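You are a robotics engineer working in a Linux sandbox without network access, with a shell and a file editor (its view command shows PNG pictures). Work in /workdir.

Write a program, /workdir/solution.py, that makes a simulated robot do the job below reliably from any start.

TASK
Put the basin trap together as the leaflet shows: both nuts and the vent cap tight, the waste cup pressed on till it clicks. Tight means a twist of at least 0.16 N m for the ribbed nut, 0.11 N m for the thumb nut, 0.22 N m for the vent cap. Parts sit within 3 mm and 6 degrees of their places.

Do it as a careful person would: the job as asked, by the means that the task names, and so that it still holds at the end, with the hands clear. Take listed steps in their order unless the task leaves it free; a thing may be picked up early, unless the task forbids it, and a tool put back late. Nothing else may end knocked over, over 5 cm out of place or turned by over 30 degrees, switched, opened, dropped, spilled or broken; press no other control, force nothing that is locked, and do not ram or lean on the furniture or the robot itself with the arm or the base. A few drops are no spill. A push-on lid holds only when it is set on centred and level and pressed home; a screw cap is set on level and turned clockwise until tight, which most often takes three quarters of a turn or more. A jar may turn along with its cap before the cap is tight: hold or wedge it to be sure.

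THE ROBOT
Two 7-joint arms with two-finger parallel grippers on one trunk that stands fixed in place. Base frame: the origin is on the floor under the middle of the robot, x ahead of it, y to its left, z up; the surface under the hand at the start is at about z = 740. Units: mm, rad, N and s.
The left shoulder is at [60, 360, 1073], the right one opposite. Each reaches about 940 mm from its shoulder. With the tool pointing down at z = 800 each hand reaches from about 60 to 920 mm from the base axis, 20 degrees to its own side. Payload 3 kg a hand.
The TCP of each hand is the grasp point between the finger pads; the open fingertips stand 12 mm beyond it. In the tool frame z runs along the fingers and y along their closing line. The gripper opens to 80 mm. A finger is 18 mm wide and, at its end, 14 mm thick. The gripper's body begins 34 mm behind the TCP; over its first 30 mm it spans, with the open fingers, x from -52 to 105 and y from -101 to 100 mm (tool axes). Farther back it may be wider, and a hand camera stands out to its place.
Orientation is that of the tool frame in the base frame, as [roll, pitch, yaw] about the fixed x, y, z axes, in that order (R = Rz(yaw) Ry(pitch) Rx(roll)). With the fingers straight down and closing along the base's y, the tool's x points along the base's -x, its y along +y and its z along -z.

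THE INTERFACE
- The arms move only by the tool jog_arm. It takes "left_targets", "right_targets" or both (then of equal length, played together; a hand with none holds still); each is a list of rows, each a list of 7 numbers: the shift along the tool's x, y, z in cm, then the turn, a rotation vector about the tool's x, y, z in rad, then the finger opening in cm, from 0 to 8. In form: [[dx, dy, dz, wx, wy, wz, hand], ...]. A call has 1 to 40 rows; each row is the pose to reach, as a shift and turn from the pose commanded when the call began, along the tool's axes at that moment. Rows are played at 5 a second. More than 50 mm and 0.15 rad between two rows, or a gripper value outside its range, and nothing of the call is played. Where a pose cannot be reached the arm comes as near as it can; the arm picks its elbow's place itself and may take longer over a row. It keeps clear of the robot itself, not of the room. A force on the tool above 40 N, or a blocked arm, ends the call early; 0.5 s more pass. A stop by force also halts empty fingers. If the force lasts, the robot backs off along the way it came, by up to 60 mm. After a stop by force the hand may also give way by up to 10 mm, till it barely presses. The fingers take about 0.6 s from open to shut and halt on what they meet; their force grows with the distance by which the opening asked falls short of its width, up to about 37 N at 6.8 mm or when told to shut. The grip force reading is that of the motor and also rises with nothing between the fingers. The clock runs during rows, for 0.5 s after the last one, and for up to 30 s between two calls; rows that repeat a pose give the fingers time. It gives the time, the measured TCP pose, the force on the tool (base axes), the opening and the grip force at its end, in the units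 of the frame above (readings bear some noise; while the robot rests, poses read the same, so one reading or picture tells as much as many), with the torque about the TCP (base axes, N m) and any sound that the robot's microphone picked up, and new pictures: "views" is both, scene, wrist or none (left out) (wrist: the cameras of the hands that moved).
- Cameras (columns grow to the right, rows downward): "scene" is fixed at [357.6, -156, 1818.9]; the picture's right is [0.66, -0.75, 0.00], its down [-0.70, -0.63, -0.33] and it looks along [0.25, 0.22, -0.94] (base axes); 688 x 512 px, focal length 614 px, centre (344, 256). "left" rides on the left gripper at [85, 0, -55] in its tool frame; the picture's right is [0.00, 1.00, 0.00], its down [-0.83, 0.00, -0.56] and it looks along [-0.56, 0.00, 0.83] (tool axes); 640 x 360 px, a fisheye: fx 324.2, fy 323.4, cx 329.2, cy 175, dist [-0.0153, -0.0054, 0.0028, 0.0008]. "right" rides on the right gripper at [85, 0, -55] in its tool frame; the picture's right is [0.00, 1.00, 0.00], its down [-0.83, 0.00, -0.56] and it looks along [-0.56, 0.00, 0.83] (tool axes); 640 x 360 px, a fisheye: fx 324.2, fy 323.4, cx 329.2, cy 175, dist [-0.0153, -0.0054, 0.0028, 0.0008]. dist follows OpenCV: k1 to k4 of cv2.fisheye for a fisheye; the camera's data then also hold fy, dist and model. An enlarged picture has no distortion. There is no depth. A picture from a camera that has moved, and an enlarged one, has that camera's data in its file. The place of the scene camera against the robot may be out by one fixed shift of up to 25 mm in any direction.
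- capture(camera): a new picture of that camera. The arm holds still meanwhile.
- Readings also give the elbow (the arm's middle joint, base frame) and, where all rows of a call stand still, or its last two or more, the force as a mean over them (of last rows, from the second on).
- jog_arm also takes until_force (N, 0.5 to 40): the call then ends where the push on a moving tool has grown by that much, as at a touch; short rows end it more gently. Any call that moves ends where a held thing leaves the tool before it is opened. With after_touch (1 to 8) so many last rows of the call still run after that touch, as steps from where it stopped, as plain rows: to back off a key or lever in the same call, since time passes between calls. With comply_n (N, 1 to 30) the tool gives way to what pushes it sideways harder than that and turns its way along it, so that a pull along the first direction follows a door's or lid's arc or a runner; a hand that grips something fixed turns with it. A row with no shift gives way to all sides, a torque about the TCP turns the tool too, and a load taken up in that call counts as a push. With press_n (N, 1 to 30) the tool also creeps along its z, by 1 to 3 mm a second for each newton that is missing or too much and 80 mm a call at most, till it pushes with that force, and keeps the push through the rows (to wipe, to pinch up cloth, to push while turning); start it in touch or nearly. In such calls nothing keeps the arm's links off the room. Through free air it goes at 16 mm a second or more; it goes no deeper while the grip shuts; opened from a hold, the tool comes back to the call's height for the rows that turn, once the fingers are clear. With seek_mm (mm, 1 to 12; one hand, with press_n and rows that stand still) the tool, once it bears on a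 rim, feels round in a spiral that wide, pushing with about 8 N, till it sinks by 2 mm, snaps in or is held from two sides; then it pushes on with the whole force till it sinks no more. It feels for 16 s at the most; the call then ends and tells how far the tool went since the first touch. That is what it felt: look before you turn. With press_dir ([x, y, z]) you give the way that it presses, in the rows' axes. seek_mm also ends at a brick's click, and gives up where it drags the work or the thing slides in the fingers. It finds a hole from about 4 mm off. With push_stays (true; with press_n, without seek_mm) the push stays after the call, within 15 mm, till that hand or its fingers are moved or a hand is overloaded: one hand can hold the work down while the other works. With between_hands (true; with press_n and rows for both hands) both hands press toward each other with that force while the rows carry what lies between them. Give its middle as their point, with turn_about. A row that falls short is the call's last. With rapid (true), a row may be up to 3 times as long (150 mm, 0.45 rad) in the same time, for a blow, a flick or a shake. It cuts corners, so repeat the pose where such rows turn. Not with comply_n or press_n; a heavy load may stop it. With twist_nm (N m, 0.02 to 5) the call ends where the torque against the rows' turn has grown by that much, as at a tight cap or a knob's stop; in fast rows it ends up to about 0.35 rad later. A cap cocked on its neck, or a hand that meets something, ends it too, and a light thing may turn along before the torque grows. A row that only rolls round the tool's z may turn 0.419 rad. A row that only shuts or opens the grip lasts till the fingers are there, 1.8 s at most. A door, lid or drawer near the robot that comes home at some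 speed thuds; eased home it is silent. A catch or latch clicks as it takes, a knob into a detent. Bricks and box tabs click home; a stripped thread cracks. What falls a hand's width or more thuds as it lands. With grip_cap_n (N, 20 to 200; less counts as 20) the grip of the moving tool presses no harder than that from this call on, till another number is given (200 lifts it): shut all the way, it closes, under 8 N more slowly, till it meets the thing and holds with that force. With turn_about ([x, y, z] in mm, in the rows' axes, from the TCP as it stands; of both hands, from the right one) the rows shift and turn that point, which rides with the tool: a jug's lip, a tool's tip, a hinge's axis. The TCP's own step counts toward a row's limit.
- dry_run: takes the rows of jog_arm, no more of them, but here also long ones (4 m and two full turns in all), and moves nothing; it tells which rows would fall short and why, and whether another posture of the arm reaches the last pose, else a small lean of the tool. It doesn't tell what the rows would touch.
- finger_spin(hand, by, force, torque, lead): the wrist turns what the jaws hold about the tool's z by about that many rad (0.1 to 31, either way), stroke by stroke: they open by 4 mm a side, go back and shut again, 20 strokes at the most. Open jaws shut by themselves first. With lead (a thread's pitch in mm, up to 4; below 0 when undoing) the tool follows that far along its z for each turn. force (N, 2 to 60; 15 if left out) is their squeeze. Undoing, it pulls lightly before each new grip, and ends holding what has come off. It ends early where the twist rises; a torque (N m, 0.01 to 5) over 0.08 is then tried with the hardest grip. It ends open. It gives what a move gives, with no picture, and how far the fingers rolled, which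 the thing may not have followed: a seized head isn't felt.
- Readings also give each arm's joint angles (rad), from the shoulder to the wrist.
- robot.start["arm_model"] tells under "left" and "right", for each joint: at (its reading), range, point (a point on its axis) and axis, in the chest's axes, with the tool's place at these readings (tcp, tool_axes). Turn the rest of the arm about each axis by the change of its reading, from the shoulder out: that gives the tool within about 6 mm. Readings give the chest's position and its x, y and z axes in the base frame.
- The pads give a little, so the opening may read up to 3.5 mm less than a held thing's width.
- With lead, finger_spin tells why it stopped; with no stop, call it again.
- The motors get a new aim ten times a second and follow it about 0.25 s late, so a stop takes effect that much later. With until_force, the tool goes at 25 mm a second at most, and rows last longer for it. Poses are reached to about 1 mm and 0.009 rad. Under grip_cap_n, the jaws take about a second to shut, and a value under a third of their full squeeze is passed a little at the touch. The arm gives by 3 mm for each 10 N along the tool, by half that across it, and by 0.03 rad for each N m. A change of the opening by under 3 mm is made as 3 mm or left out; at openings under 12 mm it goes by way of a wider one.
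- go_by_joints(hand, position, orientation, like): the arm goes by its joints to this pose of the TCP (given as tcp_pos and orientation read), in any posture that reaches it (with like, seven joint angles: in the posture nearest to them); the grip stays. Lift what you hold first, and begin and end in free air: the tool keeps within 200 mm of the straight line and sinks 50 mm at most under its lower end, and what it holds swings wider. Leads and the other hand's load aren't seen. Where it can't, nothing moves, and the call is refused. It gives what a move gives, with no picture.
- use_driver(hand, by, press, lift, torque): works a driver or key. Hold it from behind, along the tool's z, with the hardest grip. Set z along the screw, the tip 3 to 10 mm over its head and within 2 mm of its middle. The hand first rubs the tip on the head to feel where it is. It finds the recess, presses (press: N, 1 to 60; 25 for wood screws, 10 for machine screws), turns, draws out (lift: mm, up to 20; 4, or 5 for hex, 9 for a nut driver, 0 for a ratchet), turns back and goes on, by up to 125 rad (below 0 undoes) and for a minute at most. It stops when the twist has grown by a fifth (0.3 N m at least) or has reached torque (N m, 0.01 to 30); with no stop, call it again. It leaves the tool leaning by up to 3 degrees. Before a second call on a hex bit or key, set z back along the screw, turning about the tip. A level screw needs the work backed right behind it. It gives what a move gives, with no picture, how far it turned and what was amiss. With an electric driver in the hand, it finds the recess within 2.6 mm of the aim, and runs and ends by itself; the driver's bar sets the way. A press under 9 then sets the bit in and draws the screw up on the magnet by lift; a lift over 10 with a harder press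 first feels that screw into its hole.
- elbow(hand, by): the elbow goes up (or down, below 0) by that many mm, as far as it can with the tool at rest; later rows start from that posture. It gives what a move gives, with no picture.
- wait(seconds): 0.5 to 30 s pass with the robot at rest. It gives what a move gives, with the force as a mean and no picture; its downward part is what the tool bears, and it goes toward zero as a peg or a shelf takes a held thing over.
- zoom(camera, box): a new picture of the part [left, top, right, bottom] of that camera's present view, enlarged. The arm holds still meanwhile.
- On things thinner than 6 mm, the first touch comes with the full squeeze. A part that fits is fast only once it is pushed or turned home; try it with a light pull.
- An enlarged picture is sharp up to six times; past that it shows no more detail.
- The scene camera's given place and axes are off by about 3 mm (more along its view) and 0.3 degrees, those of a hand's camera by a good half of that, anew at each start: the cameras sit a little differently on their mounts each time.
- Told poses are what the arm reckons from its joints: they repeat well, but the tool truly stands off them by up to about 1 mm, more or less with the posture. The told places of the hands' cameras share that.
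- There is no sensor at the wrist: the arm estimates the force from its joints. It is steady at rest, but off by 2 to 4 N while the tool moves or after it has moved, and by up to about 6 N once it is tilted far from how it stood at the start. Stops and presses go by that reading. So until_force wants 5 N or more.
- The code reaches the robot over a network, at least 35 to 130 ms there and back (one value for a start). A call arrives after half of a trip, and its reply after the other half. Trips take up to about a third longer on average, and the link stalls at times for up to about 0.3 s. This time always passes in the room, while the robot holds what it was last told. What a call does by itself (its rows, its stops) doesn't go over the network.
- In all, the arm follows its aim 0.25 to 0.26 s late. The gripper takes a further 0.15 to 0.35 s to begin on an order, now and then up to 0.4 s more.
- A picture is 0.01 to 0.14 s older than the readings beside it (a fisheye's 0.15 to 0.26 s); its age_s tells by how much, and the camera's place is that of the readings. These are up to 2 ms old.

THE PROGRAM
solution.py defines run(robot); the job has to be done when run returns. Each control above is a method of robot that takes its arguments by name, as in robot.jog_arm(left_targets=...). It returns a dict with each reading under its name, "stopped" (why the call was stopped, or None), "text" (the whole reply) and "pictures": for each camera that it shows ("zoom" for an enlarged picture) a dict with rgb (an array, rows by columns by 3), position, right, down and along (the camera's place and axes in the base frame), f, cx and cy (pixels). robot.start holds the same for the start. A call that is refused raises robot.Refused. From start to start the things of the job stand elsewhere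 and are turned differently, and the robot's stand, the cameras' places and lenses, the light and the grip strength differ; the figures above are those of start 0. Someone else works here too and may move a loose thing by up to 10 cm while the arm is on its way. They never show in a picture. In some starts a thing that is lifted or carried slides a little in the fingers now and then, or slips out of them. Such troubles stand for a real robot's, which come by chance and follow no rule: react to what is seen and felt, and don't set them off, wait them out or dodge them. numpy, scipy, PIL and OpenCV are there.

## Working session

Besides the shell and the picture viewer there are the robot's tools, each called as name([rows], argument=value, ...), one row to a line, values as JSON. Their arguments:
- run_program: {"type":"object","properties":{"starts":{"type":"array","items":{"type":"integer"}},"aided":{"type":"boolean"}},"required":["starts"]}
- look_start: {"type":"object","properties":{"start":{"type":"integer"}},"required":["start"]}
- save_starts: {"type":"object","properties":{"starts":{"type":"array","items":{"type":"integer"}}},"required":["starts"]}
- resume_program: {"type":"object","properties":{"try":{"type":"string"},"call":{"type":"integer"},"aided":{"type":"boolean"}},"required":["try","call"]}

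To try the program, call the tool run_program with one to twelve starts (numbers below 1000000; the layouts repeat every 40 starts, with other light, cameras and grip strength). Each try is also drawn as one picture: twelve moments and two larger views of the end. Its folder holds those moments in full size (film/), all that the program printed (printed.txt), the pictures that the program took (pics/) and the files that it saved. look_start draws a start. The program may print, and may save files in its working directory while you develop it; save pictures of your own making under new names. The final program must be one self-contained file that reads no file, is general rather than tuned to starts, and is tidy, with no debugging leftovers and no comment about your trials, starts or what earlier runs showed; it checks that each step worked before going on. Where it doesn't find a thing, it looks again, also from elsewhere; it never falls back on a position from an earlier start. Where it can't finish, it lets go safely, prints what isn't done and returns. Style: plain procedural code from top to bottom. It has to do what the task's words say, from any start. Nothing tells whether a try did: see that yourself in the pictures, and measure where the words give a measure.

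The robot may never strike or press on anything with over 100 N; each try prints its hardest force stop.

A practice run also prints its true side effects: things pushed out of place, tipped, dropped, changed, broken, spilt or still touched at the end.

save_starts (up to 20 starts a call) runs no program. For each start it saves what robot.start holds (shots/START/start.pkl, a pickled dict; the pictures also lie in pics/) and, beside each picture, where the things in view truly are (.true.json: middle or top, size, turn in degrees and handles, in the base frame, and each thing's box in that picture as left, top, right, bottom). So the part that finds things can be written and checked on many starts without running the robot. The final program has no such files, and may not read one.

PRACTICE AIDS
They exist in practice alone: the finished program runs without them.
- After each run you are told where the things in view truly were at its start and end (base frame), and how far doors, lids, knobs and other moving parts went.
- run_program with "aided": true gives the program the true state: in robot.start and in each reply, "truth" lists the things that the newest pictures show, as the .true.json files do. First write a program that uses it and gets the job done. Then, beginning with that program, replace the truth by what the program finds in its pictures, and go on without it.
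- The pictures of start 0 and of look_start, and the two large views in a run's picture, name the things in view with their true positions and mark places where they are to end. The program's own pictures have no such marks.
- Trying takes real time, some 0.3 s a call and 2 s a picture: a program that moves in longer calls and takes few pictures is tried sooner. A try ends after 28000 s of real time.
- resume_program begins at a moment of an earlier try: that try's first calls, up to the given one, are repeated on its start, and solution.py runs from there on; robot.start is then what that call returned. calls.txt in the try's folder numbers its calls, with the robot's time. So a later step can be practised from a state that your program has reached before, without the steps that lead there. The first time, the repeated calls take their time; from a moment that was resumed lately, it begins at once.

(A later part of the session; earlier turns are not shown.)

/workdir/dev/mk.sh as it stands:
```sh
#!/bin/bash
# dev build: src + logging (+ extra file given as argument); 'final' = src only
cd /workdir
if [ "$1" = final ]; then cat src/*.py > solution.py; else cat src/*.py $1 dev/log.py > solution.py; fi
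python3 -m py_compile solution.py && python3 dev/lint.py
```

```bash
cd /workdir; dev/mk.sh final; cmp solution.py data/final_v13.py && echo same; wc -l solution.py; sed -n 1,200p solution.py
```

```text
unused: []
longest line 124
same
2021 solution.py
"""Puts the basin trap together as the leaflet shows. Units: mm, rad, N."""
from collections import namedtuple

import cv2
import numpy as np
from scipy.optimize import least_squares, linear_sum_assignment
from scipy.spatial.transform import Rotation

UP = np.array([0.0, 0.0, 1.0])
TABLE = 740.0
CHANCE = np.random.default_rng(0)


# ---------------------------------------------------------------- the parts

def ring_profile(inner, outer, height, inner_bevel, outer_bevel):
    a, b = inner_bevel, outer_bevel
    return [(inner + a, 0), (outer - b, 0), (outer, b), (outer, height - b), (outer - b, height),
            (inner + a, height), (inner, height - a), (inner, a)]


# Every part is round. Its half section is a list of (radius, height over its foot).
# The two necks of the trap body count their heights from their rims.
PROFILE = {
    'pipe': [(13.35, 0), (15, 0), (15.95, 1), (15.95, 56.1), (16, 56.1), (16, 62), (15.95, 62), (15.95, 84),
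             (15, 85), (13.35, 85)],
    'washer': ring_profile(16.5, 20.65, 8, 1.0, 0.8),
    'nut': [(22.7, 0), (25.9, 0), (25.9, 23.8), (24.7, 25), (16.75, 25), (16.75, 22.5), (21.4, 22.5), (21.4, 1.3)],
    'ring': ring_profile(18.55, 23.4, 5, 1.3, 1.3),
    'seat': [(0, 0), (10.8, 0), (12, 1.2), (12, 14.3), (15.95, 14.3), (15.95, 22), (14.95, 23), (9.65, 23), (8.45, 21.8),
             (8.45, 3), (0, 3)],
    'float': [(0, 0), (7.1, 0), (8, 0.9), (8, 15), (7.1, 15.9), (6, 15.9), (6, 31.8), (5.15, 32.7), (0, 32.7)],
    'cap': [(19.65, 0), (22.75, 0), (22.75, 39.5), (21.5, 40.8), (0, 40.8), (0, 38), (18.4, 38), (18.4, 1.25)],
    'cup': [(16.5, 0), (20.4, 0), (20.4, 35.8), (28.3, 35.8), (28.3, 39.2), (20.4, 39.2), (20.4, 43.3), (19.4, 44.3),
            (17.35, 44.3), (17.35, 26), (4.5, 26), (4.5, 42.7), (3, 42.7), (3, 66.5), (2, 67.5), (0, 67.5), (0, 22),
            (16.5, 22)],
    'gasket': ring_profile(20.9, 28.3, 6, 1.0, 0.4),
    'strainer': [(3.6, 0), (28.3, 0), (28.3, 2), (27.3, 3), (8, 3), (8, 11), (3.6, 11)],
    'thumb': [(4.35, 0), (11.85, 0), (12.35, 0.6), (12.35, 11), (11.35, 12), (3.7, 12), (3.35, 11.65), (3.35, 1)],
    'cover': [(15, 0), (16.4, 0), (17.15, 0.8), (17.15, 11.6), (26.9, 11.6), (26.9, 16.25), (18, 18.8), (9, 20.4), (0, 21),
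              (0, 11.6), (13.5, 11.6), (13.5, 1.5)],
    'inlet': [(16.4, -40), (20.85, -40), (20.85, -1), (19.85, 0), (17.9, 0), (16.4, -1.5)],
    'vent': [(12.5, -45), (20.85, -45), (20.85, -22), (23.35, -22), (23.35, -18), (17.95, -18), (17.95, -1.2),
             (16.75, 0), (13.7, 0), (12.5, -1.2)],
}
RADIUS = {name: max(r for r, z in section) for name, section in PROFILE.items()}
BORE = {name: min(r for r, z in section) for name, section in PROFILE.items()}
HEIGHT = {name: max(z for r, z in section) for name, section in PROFILE.items()}
RINGS = ('washer', 'ring', 'gasket')
TITLE = {'pipe': 'inlet pipe', 'washer': 'blue washer', 'nut': 'ribbed nut', 'ring': 'red ring', 'seat': 'valve seat',
         'float': 'valve float', 'cap': 'vent cap', 'cup': 'waste cup', 'gasket': 'black gasket', 'strainer': 'strainer',
         'thumb': 'thumb nut', 'cover': 'drain cover', 'inlet': 'inlet neck', 'vent': 'vent neck'}

# The leaflet's steps in their order. Each gives the part's neck and what it is aimed at, then three heights of its
# foot over the neck's rim: where it is clear of everything, where the hand brings it, and where it ends.
Step = namedtuple('Step', 'neck guide clear set_on home')
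STEPS = {
    'pipe': Step('inlet', 'inlet', 0, -30.5, -30.5),
    'washer': Step('inlet', 'pipe', 54.5, 52.5, 0),
    'nut': Step('inlet', 'pipe', 54.5, -4.5, -13.5),
    'ring': Step('vent', 'vent', 0, -1.2, -18),
    'seat': Step('vent', 'vent', 0, -14.3, -14.3),
    'float': Step('vent', 'seat', 8.7, -11.5, -11),
    'cap': Step('vent', 'seat', 22.5, -2.4, -12),
    'cup': Step('inlet', 'pipe', 54.5, 36.4, 35.1),
    'gasket': Step('inlet', 'cup', 102.6, 78, 74.3),
    'strainer': Step('inlet', 'cup', 102.6, 80.4, 80.4),
    'thumb': Step('inlet', 'cup', 102.6, 96.7, 91.8),
    'cover': Step('inlet', 'thumb', 104, 92, 92),
}
# The height of the fingertips over a part's foot and the opening that the jaws then read. Rings are held by their wall.
GRIP = {'pipe': (62, 31.2), 'washer': (1.6, 5), 'nut': (17, 50.7), 'ring': (1.4, 5.5), 'seat': (15.5, 31.2),
        'float': (22, 10.6), 'cap': (22, 45.5), 'cup': (28, 55.6), 'gasket': (1.4, 7.8), 'strainer': (4, 14.8),
        'thumb': (2.2, 23.6), 'cover': (5, 52.4)}
# A part that has fallen over is gripped where it is widest, so far over its foot.
WAIST = {'pipe': 60, 'nut': 15, 'seat': 18, 'float': 14, 'cap': 22, 'cup': 37.5, 'strainer': 3, 'thumb': 9, 'cover': 13.5}
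# The twist to which the threads are turned (N m), well over what counts as tight, and their pitch.
THREADS = {'nut': (0.3, 3), 'cap': (0.36, 3), 'thumb': (0.2, 1)}
# A ring is tipped by so much as it goes on, so that its far side hooks over first.
HOOK = {'washer': 0.11, 'ring': 0.11, 'gasket': 0.0}
# The jaws open so far to let go of a ring.
RELEASE = {'washer': 18, 'ring': 17, 'gasket': 13}
FINGERTIP = 12.3
PALM = 34.0


def steps_before(name):
    return list(STEPS)[:list(STEPS).index(name)]


# ---------------------------------------------------------------- geometry

def unit(v):
    return v / np.maximum(np.linalg.norm(v, axis=-1, keepdims=True), 1e-9)


def turn(vector):
    return Rotation.from_rotvec(vector).as_matrix()


def angle_between(a, b):
    return float(np.arccos(np.clip(a @ b, -1, 1)))


def swing(a, b):
    """The shortest turn that takes the direction a to b."""
    normal = np.cross(a, b)
    if np.linalg.norm(normal) < 1e-6:
        normal = np.cross(a, [0.6, 0.8, 0.0])
    return turn(unit(normal) * angle_between(a, b))


def circle(radius, height, count):
    a = (np.arange(count) + 0.5) * 2 * np.pi / count
    return np.c_[radius * np.cos(a), radius * np.sin(a), np.full(count, float(height))]


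def hull_points(name, foot, axis, above=-99):
    """Points on the rims of a part that stands with its foot and axis as given."""
    local = np.vstack([circle(r, max(z, above), 20) for r, z in PROFILE[name]])
    return foot + local @ swing(UP, axis).T


def skin(name):
    """Circles on a part's surface, about a millimetre apart."""
    section = np.array(PROFILE[name], float)
    return np.array([circle(*(a + (b - a) * s), 20) for a, b in zip(section, np.roll(section, -1, 0))
                     for s in np.arange(0, 1, 1 / np.ceil(np.linalg.norm(b - a)))])


SKIN = {name: skin(name) for name in PROFILE}


def resting_tilts(name):
    """For each degree of tilt, the tilt (rad) at which a part comes to rest when it is let go so on the table."""
    rims, tilts = SKIN[name][:, 0], np.radians(np.arange(181))
    radii = np.hypot(rims[:, 0], rims[:, 1])
    moments = cv2.moments(np.float32(PROFILE[name]))
    middle = moments['m11'] / moments['m10']
    height = (np.outer(np.sin(tilts), radii) + np.outer(np.cos(tilts), middle - rims[:, 2])).max(1)
    lower = np.array([max(k - 3, 0) + height[max(k - 3, 0):k + 4].argmin() for k in range(181)])
    for _ in range(7):
        lower = lower[lower]
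    return tilts[lower]


RESTS = {name: resting_tilts(name) for name in STEPS}


def tilt_of(axis):
    return angle_between(axis, UP)


def upright(name, axis):
    """Tells whether a part stands straight enough to be gripped in the usual way."""
    return tilt_of(axis) < (0.15 if name in RINGS else 0.45)


def on_its_side(axis):
    return np.hypot(*axis[:2]) > 0.15


def on_edge(name, axis):
    return name in RINGS and tilt_of(axis) > 1


def level(axis):
    return abs(axis[2]) > np.cos(0.04)


def leaning(tilt, towards):
    """The axis of a part that is tilted so far in this direction."""
    return np.array([np.sin(tilt) * np.cos(towards), np.sin(tilt) * np.sin(towards), np.cos(tilt)])


def middle_of(name, foot, axis):
    return foot + axis * HEIGHT[name] / 2


def project(picture, points):
    """The pixels at which a picture shows points of the base frame."""
    d = (points - picture['position']) @ np.array([picture['right'], picture['down'], picture['along']]).T
    x, y, z = d[..., 0], d[..., 1], d[..., 2]
    if picture.get('model') == 'fisheye':
        r = np.maximum(np.hypot(x, y), 1e-6)
        t = np.arctan2(r, z)
        scale = t * np.polyval([*picture['dist'][::-1], 1], t * t) / r
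    else:
        scale = 1 / np.maximum(z, 1e-3)
    return np.stack([picture['cx'] - 0.5 + picture['f'] * x * scale,
                     picture['cy'] - 0.5 + picture.get('fy', picture['f']) * y * scale], -1)


def paint_hull(mask, picture, points):
    if ((points - picture['position']) @ picture['along']).min() > 1 or picture.get('model') == 'fisheye':
        pixels = np.clip(project(picture, points), -5000, 5000).round().astype(np.int32)
        cv2.fillConvexPoly(mask, cv2.convexHull(pixels), 1)


# ---------------------------------------------------------------- measuring a part by its edges
```

run_program(starts=[801,805,812,816,818,824,827,833,836,839])

```text
start 801: the program ran to its end; ended at 1073 s after 339 calls; force stops 0; side effects: none; picture: runs/094_start801/film.png
truly, at the start (base frame, mm): inlet pipe middle [417.0, 343.0, 782.0], turned 98.0 degrees; blue washer middle [631.0, 79.0, 761.0], turned -91.0 degrees; red ring middle [635.0, 319.0, 759.0], turned -91.0 degrees; valve seat middle [688.0, -69.0, 752.0], turned 99.0 degrees; valve float middle [497.0, -141.0, 756.0], turned 135.0 degrees; black gasket middle [632.0, 157.0, 760.0], turned -91.0 degrees; strainer middle [634.0, 242.0, 762.0], turned -91.0 degrees; drain cover middle [624.0, -471.0, 751.0], turned 79.0 degrees; ribbed nut middle [740.0, 192.0, 753.0], turned 164.0 degrees; vent cap middle [426.0, -263.0, 761.0], turned -51.0 degrees; waste cup middle [526.0, 279.0, 774.0], turned 92.0 degrees; thumb nut middle [472.0, -74.0, 746.0], turned 115.0 degrees; ribbed board middle [633.0, 197.0, 748.0], turned -91.0 degrees; leaflet middle [877.0, -193.0, 873.0], turned -81.0 degrees
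truly, at the end (base frame, mm): inlet pipe middle [591.0, -35.0, 877.0], turned 43.0 degrees; blue washer middle [590.0, -35.0, 869.0], turned -91.0 degrees; red ring middle [591.0, -125.0, 870.0], turned -127.0 degrees; valve seat middle [590.0, -125.0, 883.0], turned 0.0 degrees; valve float middle [590.0, -125.0, 891.0], turned -164.0 degrees; black gasket middle [591.0, -35.0, 943.0], turned -107.0 degrees; strainer middle [591.0, -34.0, 951.0], turned -115.0 degrees; drain cover middle [590.0, -36.0, 969.0], turned 122.0 degrees; ribbed nut middle [590.0, -35.0, 864.0], turned 142.0 degrees; vent cap middle [590.0, -125.0, 893.0], turned -45.0 degrees; waste cup middle [591.0, -35.0, 934.0], turned 67.0 degrees; thumb nut middle [591.0, -35.0, 963.0], turned 144.0 degrees
The trap is put together.

start 805: the program ran to its end; ended at 736 s after 257 calls; force stops 0; side effects: none; picture: runs/094_start805/film.png
truly, at the start (base frame, mm): inlet pipe middle [428.0, 331.0, 782.0], turned -29.0 degrees; blue washer middle [646.0, 294.0, 761.0], turned -103.0 degrees; red ring middle [699.0, 529.0, 759.0], turned -103.0 degrees; valve seat middle [523.0, -214.0, 752.0], turned -81.0 degrees; valve float middle [699.0, 91.0, 756.0], turned -38.0 degrees; black gasket middle [664.0, 371.0, 760.0], turned -103.0 degrees; strainer middle [682.0, 453.0, 762.0], turned -103.0 degrees; drain cover middle [539.0, -64.0, 751.0], turned 60.0 degrees; ribbed nut middle [515.0, 282.0, 753.0], turned -27.0 degrees; vent cap middle [484.0, 126.0, 761.0], turned 84.0 degrees; waste cup middle [641.0, 651.0, 774.0], turned 142.0 degrees; thumb nut middle [617.0, -254.0, 746.0], turned -89.0 degrees; leaflet middle [853.0, -5.0, 873.0], turned -84.0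 degrees; ribbed board middle [672.0, 410.0, 748.0], turned -103.0 degrees
truly, at the end (base frame, mm): inlet pipe middle [591.0, 165.0, 877.0], turned 141.0 degrees; red ring middle [457.0, 224.0, 745.0], turned -137.0 degrees; valve seat middle [523.0, -214.0, 752.0], turned -81.0 degrees; valve float middle [699.0, 91.0, 756.0], turned -38.0 degrees; black gasket middle [664.0, 371.0, 760.0], turned -103.0 degrees; strainer middle [452.0, 230.0, 745.0], turned -131.0 degrees; drain cover middle [539.0, -64.0, 751.0], turned 60.0 degrees; ribbed nut middle [590.0, 165.0, 864.0], turned -38.0 degrees; vent cap middle [484.0, 126.0, 761.0], turned 84.0 degrees; waste cup middle [641.0, 651.0, 774.0], turned 142.0 degrees; thumb nut middle [617.0, -254.0, 746.0], turned -89.0 degrees
Trouble: the red ring slipped out of the fingers.
Trouble: the red ring is not where it should be.
Trouble: the red ring is not where it should be.
Trouble: the red ring is not where it should be.
Trouble: the red ring is not where it should be.
Trouble: the red ring is not where it should be.
Trouble: the red ring is not where it should be.
Trouble: the red ring is not where it should be.
Not mounted: red ring, valve seat, valve float, vent cap, waste cup, black gasket, strainer, thumb nut, drain cover

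start 812: the program ran to its end; ended at 1083 s after 340 calls; force stops 0; side effects: none; picture: runs/094_start812/film.png
truly, at the start (base frame, mm): inlet pipe middle [521.0, -25.0, 782.0], turned 121.0 degrees; blue washer middle [653.0, 140.0, 761.0], turned -86.0 degrees; red ring middle [637.0, 379.0, 759.0], turned -86.0 degrees; valve seat middle [449.0, -80.0, 752.0], turned -162.0 degrees; valve float middle [729.0, -263.0, 756.0], turned -144.0 degrees; black gasket middle [648.0, 218.0, 760.0], turned -86.0 degrees; strainer middle [642.0, 302.0, 762.0], turned -86.0 degrees; drain cover middle [581.0, -210.0, 751.0], turned 99.0 degrees; ribbed nut middle [759.0, 428.0, 753.0], turned 140.0 degrees; vent cap middle [524.0, -392.0, 761.0], turned 100.0 degrees; waste cup middle [473.0, 148.0, 774.0], turned 28.0 degrees; thumb nut middle [731.0, -116.0, 746.0], turned 66.0 degrees; ribbed board middle [645.0, 257.0, 748.0], turned -86.0 degrees; leaflet middle [918.0, -189.0, 873.0], turned -91.0 degrees
truly, at the end (base frame, mm): inlet pipe middle [640.0, 15.0, 877.0], turned 66.0 degrees; blue washer middle [640.0, 15.0, 869.0], turned -97.0 degrees; red ring middle [641.0, -75.0, 870.0], turned -126.0 degrees; valve seat middle [640.0, -75.0, 883.0], turned -149.0 degrees; valve float middle [640.0, -76.0, 891.0], turned -132.0 degrees; black gasket middle [641.0, 15.0, 943.0], turned -100.0 degrees; strainer middle [641.0, 15.0, 951.0], turned -108.0 degrees; drain cover middle [640.0, 14.0, 969.0], turned 92.0 degrees; ribbed nut middle [640.0, 15.0, 864.0], turned 106.0 degrees; vent cap middle [640.0, -75.0, 893.0], turned 126.0 degrees; waste cup middle [640.0, 15.0, 934.0], turned 27.0 degrees; thumb nut middle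 [640.0, 15.0, 963.0], turned -7.0 degrees
The trap is put together.

start 816: the program ran to its end; ended at 1019 s after 319 calls; force stops 0; side effects: none; picture: runs/094_start816/film.png
truly, at the start (base frame, mm): inlet pipe middle [453.0, 185.0, 782.0], turned 116.0 degrees; blue washer middle [693.0, 236.0, 761.0], turned -70.0 degrees; red ring middle [609.0, 461.0, 759.0], turned -70.0 degrees; valve seat middle [398.0, -8.0, 752.0], turned 66.0 degrees; valve float middle [681.0, 121.0, 756.0], turned -127.0 degrees; black gasket middle [666.0, 309.0, 760.0], turned -70.0 degrees; strainer middle [636.0, 389.0, 762.0], turned -70.0 degrees; drain cover middle [694.0, -82.0, 751.0], turned 46.0 degrees; ribbed nut middle [646.0, 575.0, 753.0], turned 126.0 degrees; vent cap middle [415.0, -231.0, 761.0], turned -137.0 degrees; waste cup middle [474.0, 59.0, 774.0], turned -175.0 degrees; thumb nut middle [474.0, 282.0, 746.0], turned -155.0 degrees; ribbed board middle [652.0, 347.0, 748.0], turned -70.0 degrees
truly, at the end (base frame, mm): inlet pipe middle [591.0, 115.0, 877.0], turned 122.0 degrees; blue washer middle [590.0, 115.0, 869.0], turned -82.0 degrees; red ring middle [591.0, 25.0, 870.0], turned -113.0 degrees; valve seat middle [590.0, 25.0, 883.0], turned 90.0 degrees; valve float middle [590.0, 25.0, 891.0], turned -69.0 degrees; black gasket middle [591.0, 115.0, 943.0], turned -91.0 degrees; strainer middle [591.0, 115.0, 951.0], turned -97.0 degrees; drain cover middle [591.0, 115.0, 969.0], turned 24.0 degrees; ribbed nut middle [590.0, 115.0, 864.0], turned 80.0 degrees; vent cap middle [590.0, 25.0, 893.0], turned -111.0 degrees; waste cup middle [591.0, 115.0, 934.0], turned 142.0 degrees; thumb nut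 middle [591.0, 115.0, 963.0], turned 162.0 degrees
The trap is put together.

start 818: the program ran to its end; ended at 1377 s after 442 calls; force stops 0; side effects: none; picture: runs/094_start818/film.png
truly, at the start (base frame, mm): inlet pipe middle [671.0, 218.0, 782.0], turned 87.0 degrees; blue washer middle [799.0, 239.0, 761.0], turned -97.0 degrees; red ring middle [830.0, 477.0, 759.0], turned -97.0 degrees; valve seat middle [781.0, -330.0, 752.0], turned -177.0 degrees; valve float middle [815.0, -139.0, 756.0], turned 96.0 degrees; black gasket middle [809.0, 316.0, 760.0], turned -97.0 degrees; strainer middle [820.0, 400.0, 762.0], turned -97.0 degrees; drain cover middle [676.0, -15.0, 751.0], turned -148.0 degrees; ribbed nut middle [554.0, -3.0, 753.0], turned 164.0 degrees; vent cap middle [697.0, -207.0, 761.0], turned -58.0 degrees; waste cup middle [937.0, 240.0, 774.0], turned 176.0 degrees; thumb nut middle [621.0, 221.0, 746.0], turned 55.0 degrees
truly, at the end (base frame, mm): inlet pipe middle [790.0, 115.0, 877.0], turned 98.0 degrees; blue washer middle [790.0, 115.0, 869.0], turned -145.0 degrees; red ring middle [789.0, 26.0, 870.0], turned -141.0 degrees; valve seat middle [790.0, 26.0, 883.0], turned -143.0 degrees; valve float middle [791.0, 26.0, 891.0], turned -11.0 degrees; black gasket middle [789.0, 116.0, 943.0], turned -110.0 degrees; strainer middle [789.0, 115.0, 952.0], turned -125.0 degrees; drain cover middle [790.0, 115.0, 969.0], turned 168.0 degrees; ribbed nut middle [790.0, 115.0, 864.0], turned 102.0 degrees; vent cap middle [790.0, 25.0, 893.0], turned -36.0 degrees; waste cup middle [790.0, 115.0, 934.0], turned -80.0 degrees; thumb nut middle [790.0, 115.0, 963.0], turned 59.0 degrees
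Trouble: the valve float slipped out of the fingers.
Trouble: the ribbed nut slipped out of the fingers.
The trap is put together.

start 824: the program ran to its end; ended at 1060 s after 333 calls; force stops 0; side effects: none; picture: runs/094_start824/film.png
truly, at the start (base frame, mm): inlet pipe middle [536.0, 319.0, 782.0], turned -24.0 degrees; blue washer middle [705.0, 293.0, 761.0], turned -98.0 degrees; red ring middle [737.0, 531.0, 759.0], turned -98.0 degrees; valve seat middle [510.0, 13.0, 752.0], turned -85.0 degrees; valve float middle [464.0, -68.0, 756.0], turned -133.0 degrees; black gasket middle [715.0, 371.0, 760.0], turned -98.0 degrees; strainer middle [727.0, 455.0, 762.0], turned -98.0 degrees; drain cover middle [511.0, -274.0, 751.0], turned 72.0 degrees; ribbed nut middle [447.0, 24.0, 753.0], turned -103.0 degrees; vent cap middle [717.0, -320.0, 761.0], turned -55.0 degrees; waste cup middle [503.0, 180.0, 774.0], turned -109.0 degrees; thumb nut middle [596.0, -219.0, 746.0], turned 36.0 degrees; ribbed board middle [721.0, 410.0, 748.0], turned -98.0 degrees
truly, at the end (base frame, mm): inlet pipe middle [641.0, 114.0, 877.0], turned 33.0 degrees; red ring middle [641.0, 25.0, 870.0], turned -144.0 degrees; valve seat middle [639.0, 25.0, 883.0], turned -72.0 degrees; valve float middle [639.0, 25.0, 891.0], turned -116.0 degrees; black gasket middle [641.0, 115.0, 943.0], turned -99.0 degrees; strainer middle [641.0, 114.0, 951.0], turned -99.0 degrees; drain cover middle [641.0, 114.0, 969.0], turned 100.0 degrees; ribbed nut middle [640.0, 115.0, 864.0], turned -114.0 degrees; vent cap middle [640.0, 25.0, 894.0], turned -25.0 degrees; waste cup middle [641.0, 114.0, 934.0], turned -112.0 degrees; thumb nut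 middle [641.0, 114.0, 963.0], turned 43.0 degrees
Trouble: the valve seat is not where it should be.
The trap is put together.

start 827: the program ran to its end; ended at 1046 s after 319 calls; force stops 0; side effects: none; picture: runs/094_start827/film.png
truly, at the start (base frame, mm): inlet pipe middle [811.0, 193.0, 782.0], turned -23.0 degrees; blue washer middle [646.0, 166.0, 761.0], turned -92.0 degrees; red ring middle [654.0, 405.0, 759.0], turned -92.0 degrees; valve seat middle [582.0, -204.0, 752.0], turned -51.0 degrees; valve float middle [640.0, -451.0, 756.0], turned 126.0 degrees; black gasket middle [649.0, 244.0, 760.0], turned -92.0 degrees; strainer middle [652.0, 328.0, 762.0], turned -92.0 degrees; drain cover middle [515.0, -334.0, 751.0], turned 156.0 degrees; ribbed nut middle [550.0, 108.0, 753.0], turned 130.0 degrees; vent cap middle [744.0, -352.0, 761.0], turned -79.0 degrees; waste cup middle [550.0, 218.0, 774.0], turned 164.0 degrees; thumb nut middle [686.0, -251.0, 746.0], turned -171.0 degrees; ribbed board middle [650.0, 284.0, 748.0], turned -92.0 degrees
truly, at the end (base frame, mm): inlet pipe middle [640.0, 15.0, 877.0], turned 20.0 degrees; blue washer middle [640.0, 15.0, 869.0], turned -105.0 degrees; red ring middle [640.0, -75.0, 870.0], turned -135.0 degrees; valve seat middle [640.0, -75.0, 883.0], turned -70.0 degrees; valve float middle [640.0, -75.0, 891.0], turned 161.0 degrees; black gasket middle [641.0, 15.0, 943.0], turned -107.0 degrees; strainer middle [641.0, 15.0, 951.0], turned -119.0 degrees; drain cover middle [641.0, 15.0, 969.0], turned -175.0 degrees; ribbed nut middle [640.0, 15.0, 864.0], turned 129.0 degrees; vent cap middle [640.0, -75.0, 893.0], turned -55.0 degrees; waste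 cup middle [640.0, 15.0, 934.0], turned 151.0 degrees; thumb nut middle [640.0, 15.0, 963.0], turned -179.0 degrees
The trap is put together.

start 833: the program ran to its end; ended at 1184 s after 386 calls; force stops 0; side effects: none; picture: runs/094_start833/film.png
truly, at the start (base frame, mm): inlet pipe middle [609.0, 272.0, 782.0], turned -108.0 degrees; blue washer middle [753.0, 306.0, 761.0], turned -91.0 degrees; red ring middle [758.0, 546.0, 759.0], turned -91.0 degrees; valve seat middle [597.0, 38.0, 752.0], turned 0.0 degrees; valve float middle [663.0, -50.0, 756.0], turned -165.0 degrees; black gasket middle [755.0, 384.0, 760.0], turned -91.0 degrees; strainer middle [756.0, 469.0, 762.0], turned -91.0 degrees; drain cover middle [727.0, -303.0, 751.0], turned 46.0 degrees; ribbed nut middle [561.0, 465.0, 753.0], turned 45.0 degrees; vent cap middle [534.0, -79.0, 761.0], turned 63.0 degrees; waste cup middle [554.0, 179.0, 774.0], turned 117.0 degrees; thumb nut middle [590.0, 89.0, 746.0], turned -155.0 degrees; ribbed board middle [755.0, 424.0, 748.0], turned -91.0 degrees
truly, at the end (base frame, mm): inlet pipe middle [690.0, 165.0, 877.0], turned -140.0 degrees; blue washer middle [690.0, 165.0, 869.0], turned -120.0 degrees; red ring middle [691.0, 75.0, 870.0], turned -141.0 degrees; valve seat middle [690.0, 75.0, 883.0], turned -51.0 degrees; valve float middle [690.0, 75.0, 891.0], turned -153.0 degrees; black gasket middle [690.0, 164.0, 943.0], turned -110.0 degrees; strainer middle [689.0, 164.0, 951.0], turned -118.0 degrees; drain cover middle [691.0, 165.0, 969.0], turned 85.0 degrees; ribbed nut middle [690.0, 165.0, 864.0], turned 11.0 degrees; vent cap middle [690.0, 75.0, 893.0], turned 78.0 degrees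; waste cup middle [690.0, 165.0, 934.0], turned 120.0 degrees; thumb nut middle [690.0, 165.0, 963.0], turned 128.0 degrees
Trouble: the drain cover is not where it should be.
Trouble: the black gasket is not where it should be.
The trap is put together.

start 836: the program ran to its end; ended at 1488 s after 483 calls; force stops 0; side effects: none; picture: runs/094_start836/film.png
truly, at the start (base frame, mm): inlet pipe middle [376.0, -100.0, 782.0], turned -2.0 degrees; blue washer middle [604.0, 24.0, 761.0], turned -103.0 degrees; red ring middle [656.0, 258.0, 759.0], turned -103.0 degrees; valve seat middle [588.0, -205.0, 752.0], turned -106.0 degrees; valve float middle [595.0, -303.0, 756.0], turned -59.0 degrees; black gasket middle [621.0, 100.0, 760.0], turned -103.0 degrees; strainer middle [639.0, 183.0, 762.0], turned -103.0 degrees; drain cover middle [315.0, -481.0, 751.0], turned -179.0 degrees; ribbed nut middle [374.0, 102.0, 753.0], turned -22.0 degrees; vent cap middle [358.0, -209.0, 761.0], turned -109.0 degrees; waste cup middle [345.0, 257.0, 774.0], turned 150.0 degrees; thumb nut middle [347.0, -343.0, 746.0], turned -3.0 degrees; ribbed board middle [630.0, 139.0, 748.0], turned -103.0 degrees; leaflet middle [810.0, -296.0, 873.0], turned -82.0 degrees
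truly, at the end (base frame, mm): inlet pipe middle [490.0, -135.0, 877.0], turned -177.0 degrees; blue washer middle [490.0, -135.0, 869.0], turned -126.0 degrees; red ring middle [490.0, -225.0, 870.0], turned -132.0 degrees; valve seat middle [490.0, -226.0, 883.0], turned -50.0 degrees; valve float middle [489.0, -226.0, 891.0], turned -129.0 degrees; black gasket middle [491.0, -135.0, 943.0], turned -125.0 degrees; strainer middle [491.0, -136.0, 951.0], turned -134.0 degrees; drain cover middle [490.0, -136.0, 969.0], turned -126.0 degrees; ribbed nut middle [490.0, -135.0, 864.0], turned 156.0 degrees; vent cap middle [490.0, -225.0, 893.0], turned -94.0 degrees; waste cup middle [490.0, -135.0, 934.0], turned 122.0 degrees; thumb nut middle [490.0, -135.0, 963.0], turned 2.0 degrees
Trouble: the inlet pipe slipped out of the fingers.
Trouble: the blue washer is not where it should be.
Trouble: the red ring slipped out of the fingers.
Trouble: the black gasket is not where it should be.
The trap is put together.

start 839: the program ran to its end; ended at 1168 s after 357 calls; force stops 0; side effects: none; picture: runs/094_start839/film.png
truly, at the start (base frame, mm): inlet pipe middle [480.0, 161.0, 782.0], turned 61.0 degrees; blue washer middle [660.0, 209.0, 761.0], turned -97.0 degrees; red ring middle [689.0, 448.0, 759.0], turned -97.0 degrees; valve seat middle [523.0, -78.0, 752.0], turned 94.0 degrees; valve float middle [589.0, -127.0, 756.0], turned 163.0 degrees; black gasket middle [669.0, 287.0, 760.0], turned -97.0 degrees; strainer middle [679.0, 371.0, 762.0], turned -97.0 degrees; drain cover middle [574.0, -432.0, 751.0], turned -91.0 degrees; ribbed nut middle [809.0, 62.0, 753.0], turned 34.0 degrees; vent cap middle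 [780.0, -261.0, 761.0], turned -56.0 degrees; waste cup middle [574.0, 111.0, 774.0], turned -35.0 degrees; thumb nut middle [591.0, -210.0, 746.0], turned -78.0 degrees; ribbed board middle [674.0, 326.0, 748.0], turned -97.0 degrees
truly, at the end (base frame, mm): inlet pipe middle [690.0, 65.0, 877.0], turned -24.0 degrees; blue washer middle [690.0, 65.0, 869.0], turned -121.0 degrees; red ring middle [690.0, -25.0, 870.0], turned -101.0 degrees; valve seat middle [689.0, -25.0, 883.0], turned 108.0 degrees; valve float middle [690.0, -25.0, 891.0], turned 179.0 degrees; black gasket middle [691.0, 65.0, 943.0], turned -117.0 degrees; strainer middle [691.0, 65.0, 952.0], turned -123.0 degrees; drain cover middle [690.0, 64.0, 969.0], turned -50.0 degrees; ribbed nut middle [690.0, 65.0, 864.0], turned -39.0 degrees; vent cap middle [690.0, -25.0, 893.0], turned -38.0 degrees; waste cup middle [690.0, 65.0, 934.0], turned -33.0 degrees; thumb nut middle [690.0, 65.0, 963.0], turned -56.0 degrees
Trouble: the ribbed nut is not where it should be.
The trap is put together.
```

View /workdir/runs/094_start805/film.png

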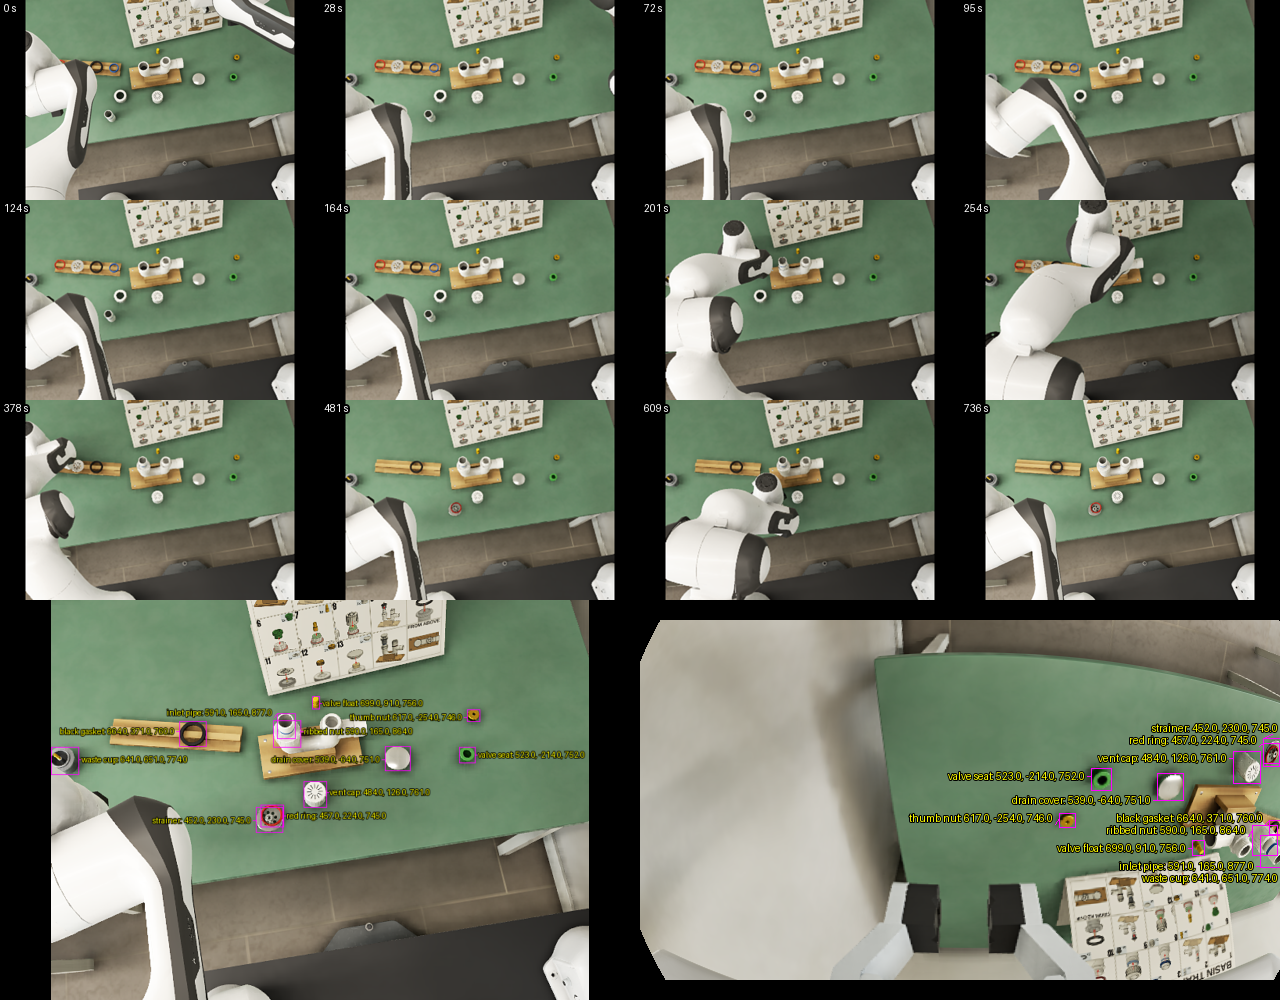

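```bash
cd /workdir; ls runs/094_start805 runs/094_start805/pics | head -150; cat runs/094_start805/calls.txt | cut -c1-160 | sed -n 85,200p
```

```text
runs/094_start805:
calls.txt
film
film.png
pics
printed.txt
solution.py

runs/094_start805/pics:
000_left.json
000_left.png
000_right.json
000_right.png
000_scene.json
000_scene.png
005_left.json
005_left.png
008_left.json
008_left.png
012_right.json
012_right.png
015_right.json
015_right.png
019_left.json
019_left.png
022_left.json
022_left.png
026_right.json
026_right.png
028_right.json
028_right.png
033_zoom.json
033_zoom.png
036_zoom.json
036_zoom.png
040_zoom.json
040_zoom.png
049_zoom.json
049_zoom.png
052_zoom.json
052_zoom.png
054_zoom.json
054_zoom.png
063_zoom.json
063_zoom.png
066_zoom.json
066_zoom.png
073_zoom.json
073_zoom.png
078_zoom.json
078_zoom.png
085_zoom.json
085_zoom.png
086_zoom.json
086_zoom.png
094_zoom.json
094_zoom.png
097_zoom.json
097_zoom.png
106_zoom.json
106_zoom.png
107_zoom.json
107_zoom.png
119_zoom.json
119_zoom.png
123_zoom.json
123_zoom.png
130_zoom.json
130_zoom.png
131_zoom.json
131_zoom.png
151_zoom.json
151_zoom.png
154_zoom.json
154_zoom.png
164_left.json
164_left.png
166_left.json
166_left.png
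168_left.json
168_left.png
171_zoom.json
171_zoom.png
173_zoom.json
173_zoom.png
184_zoom.json
184_zoom.png
188_left.json
188_left.png
190_left.json
190_left.png
192_left.json
192_left.png
194_zoom.json
194_zoom.png
200_zoom.json
200_zoom.png
210_left.json
210_left.png
212_left.json
212_left.png
214_left.json
214_left.png
216_zoom.json
216_zoom.png
220_zoom.json
220_zoom.png
227_left.json
227_left.png
229_left.json
229_left.png
231_left.json
231_left.png
233_zoom.json
233_zoom.png
237_zoom.json
237_zoom.png
244_left.json
244_left.png
246_left.json
246_left.png
248_left.json
248_left.png
251_zoom.json
251_zoom.png
256_zoom.json
256_zoom.png
265_left.json
265_left.png
267_left.json
267_left.png
269_left.json
269_left.png
271_zoom.json
271_zoom.png
274_zoom.json
274_zoom.png
283_left.json
283_left.png
285_left.json
285_left.png
287_left.json
287_left.png
289_zoom.json
289_zoom.png
293_zoom.json
293_zoom.png
85 219.4 s jog_arm
86 220.5 s jog_arm
87 221.5 s jog_arm
88 222.6 s jog_arm
89 224.6 s jog_arm
90 227.0 s jog_arm
91 229.5 s jog_arm
92 231.1 s jog_arm
93 234.3 s jog_arm
94 234.4 s zoom
95 237.5 s jog_arm
96 240.9 s jog_arm
97 241.0 s zoom
98 243.2 s jog_arm
99 244.8 s jog_arm
100 246.9 s jog_arm
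101 248.4 s jog_arm
102 249.3 s jog_arm
103 253.0 s jog_arm
104 253.1 s zoom
105 254.1 s zoom
106 256.7 s jog_arm
107 260.8 s jog_arm
108 269.0 s finger_spin
109 271.2 s jog_arm
110 272.8 s jog_arm
111 273.8 s jog_arm
112 278.4 s jog_arm
113 280.4 s jog_arm
114 284.0 s jog_arm
115 286.1 s jog_arm
116 287.9 s jog_arm
117 359.1 s finger_spin
118 360.5 s jog_arm
119 362.5 s jog_arm
120 365.4 s jog_arm
121 365.5 s zoom
122 367.9 s jog_arm
123 372.9 s jog_arm
124 373.0 s zoom
125 375.1 s jog_arm
126 376.9 s jog_arm
127 378.2 s jog_arm
128 380.3 s jog_arm
129 381.7 s jog_arm
130 383.4 s jog_arm
131 384.3 s jog_arm
132 388.8 s jog_arm
133 388.9 s capture
134 391.9 s jog_arm
135 392.0 s capture
136 395.4 s jog_arm
137 395.6 s capture
138 404.9 s jog_arm
139 405.0 s zoom
140 425.3 s jog_arm
141 425.4 s zoom
142 427.2 s jog_arm
143 428.8 s jog_arm
144 430.4 s jog_arm
145 431.8 s jog_arm
146 436.2 s jog_arm
147 438.4 s jog_arm
148 440.9 s jog_arm
149 442.3 s jog_arm
150 447.1 s jog_arm
151 447.2 s zoom
152 449.1 s jog_arm
153 453.6 s jog_arm
154 453.7 s capture
155 456.7 s jog_arm
156 456.8 s capture
157 460.1 s jog_arm
158 460.3 s capture
159 469.9 s jog_arm
160 470.1 s zoom
161 476.3 s jog_arm
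162 481.4 s jog_arm
163 490.1 s jog_arm
164 490.9 s jog_arm
165 491.0 s zoom
166 492.9 s jog_arm
167 494.2 s jog_arm
168 495.7 s jog_arm
169 497.1 s jog_arm
170 498.4 s jog_arm
171 505.9 s jog_arm
172 509.9 s jog_arm
173 511.6 s elbow
174 511.7 s capture
175 514.7 s jog_arm
176 514.8 s capture
177 518.2 s jog_arm
178 518.4 s capture
179 527.7 s jog_arm
180 527.8 s zoom
181 535.0 s jog_arm
182 538.9 s jog_arm
183 539.0 s zoom
184 540.6 s jog_arm
185 541.8 s jog_arm
186 543.2 s jog_arm
187 544.6 s jog_arm
188 546.3 s jog_arm
189 550.7 s jog_arm
190 550.9 s capture
191 553.8 s jog_arm
192 553.9 s capture
193 557.4 s jog_arm
194 557.5 s capture
195 566.8 s jog_arm
196 566.9 s zoom
197 574.3 s jog_arm
198 579.7 s jog_arm
199 579.8 s zoom
200 581.9 s jog_arm
```

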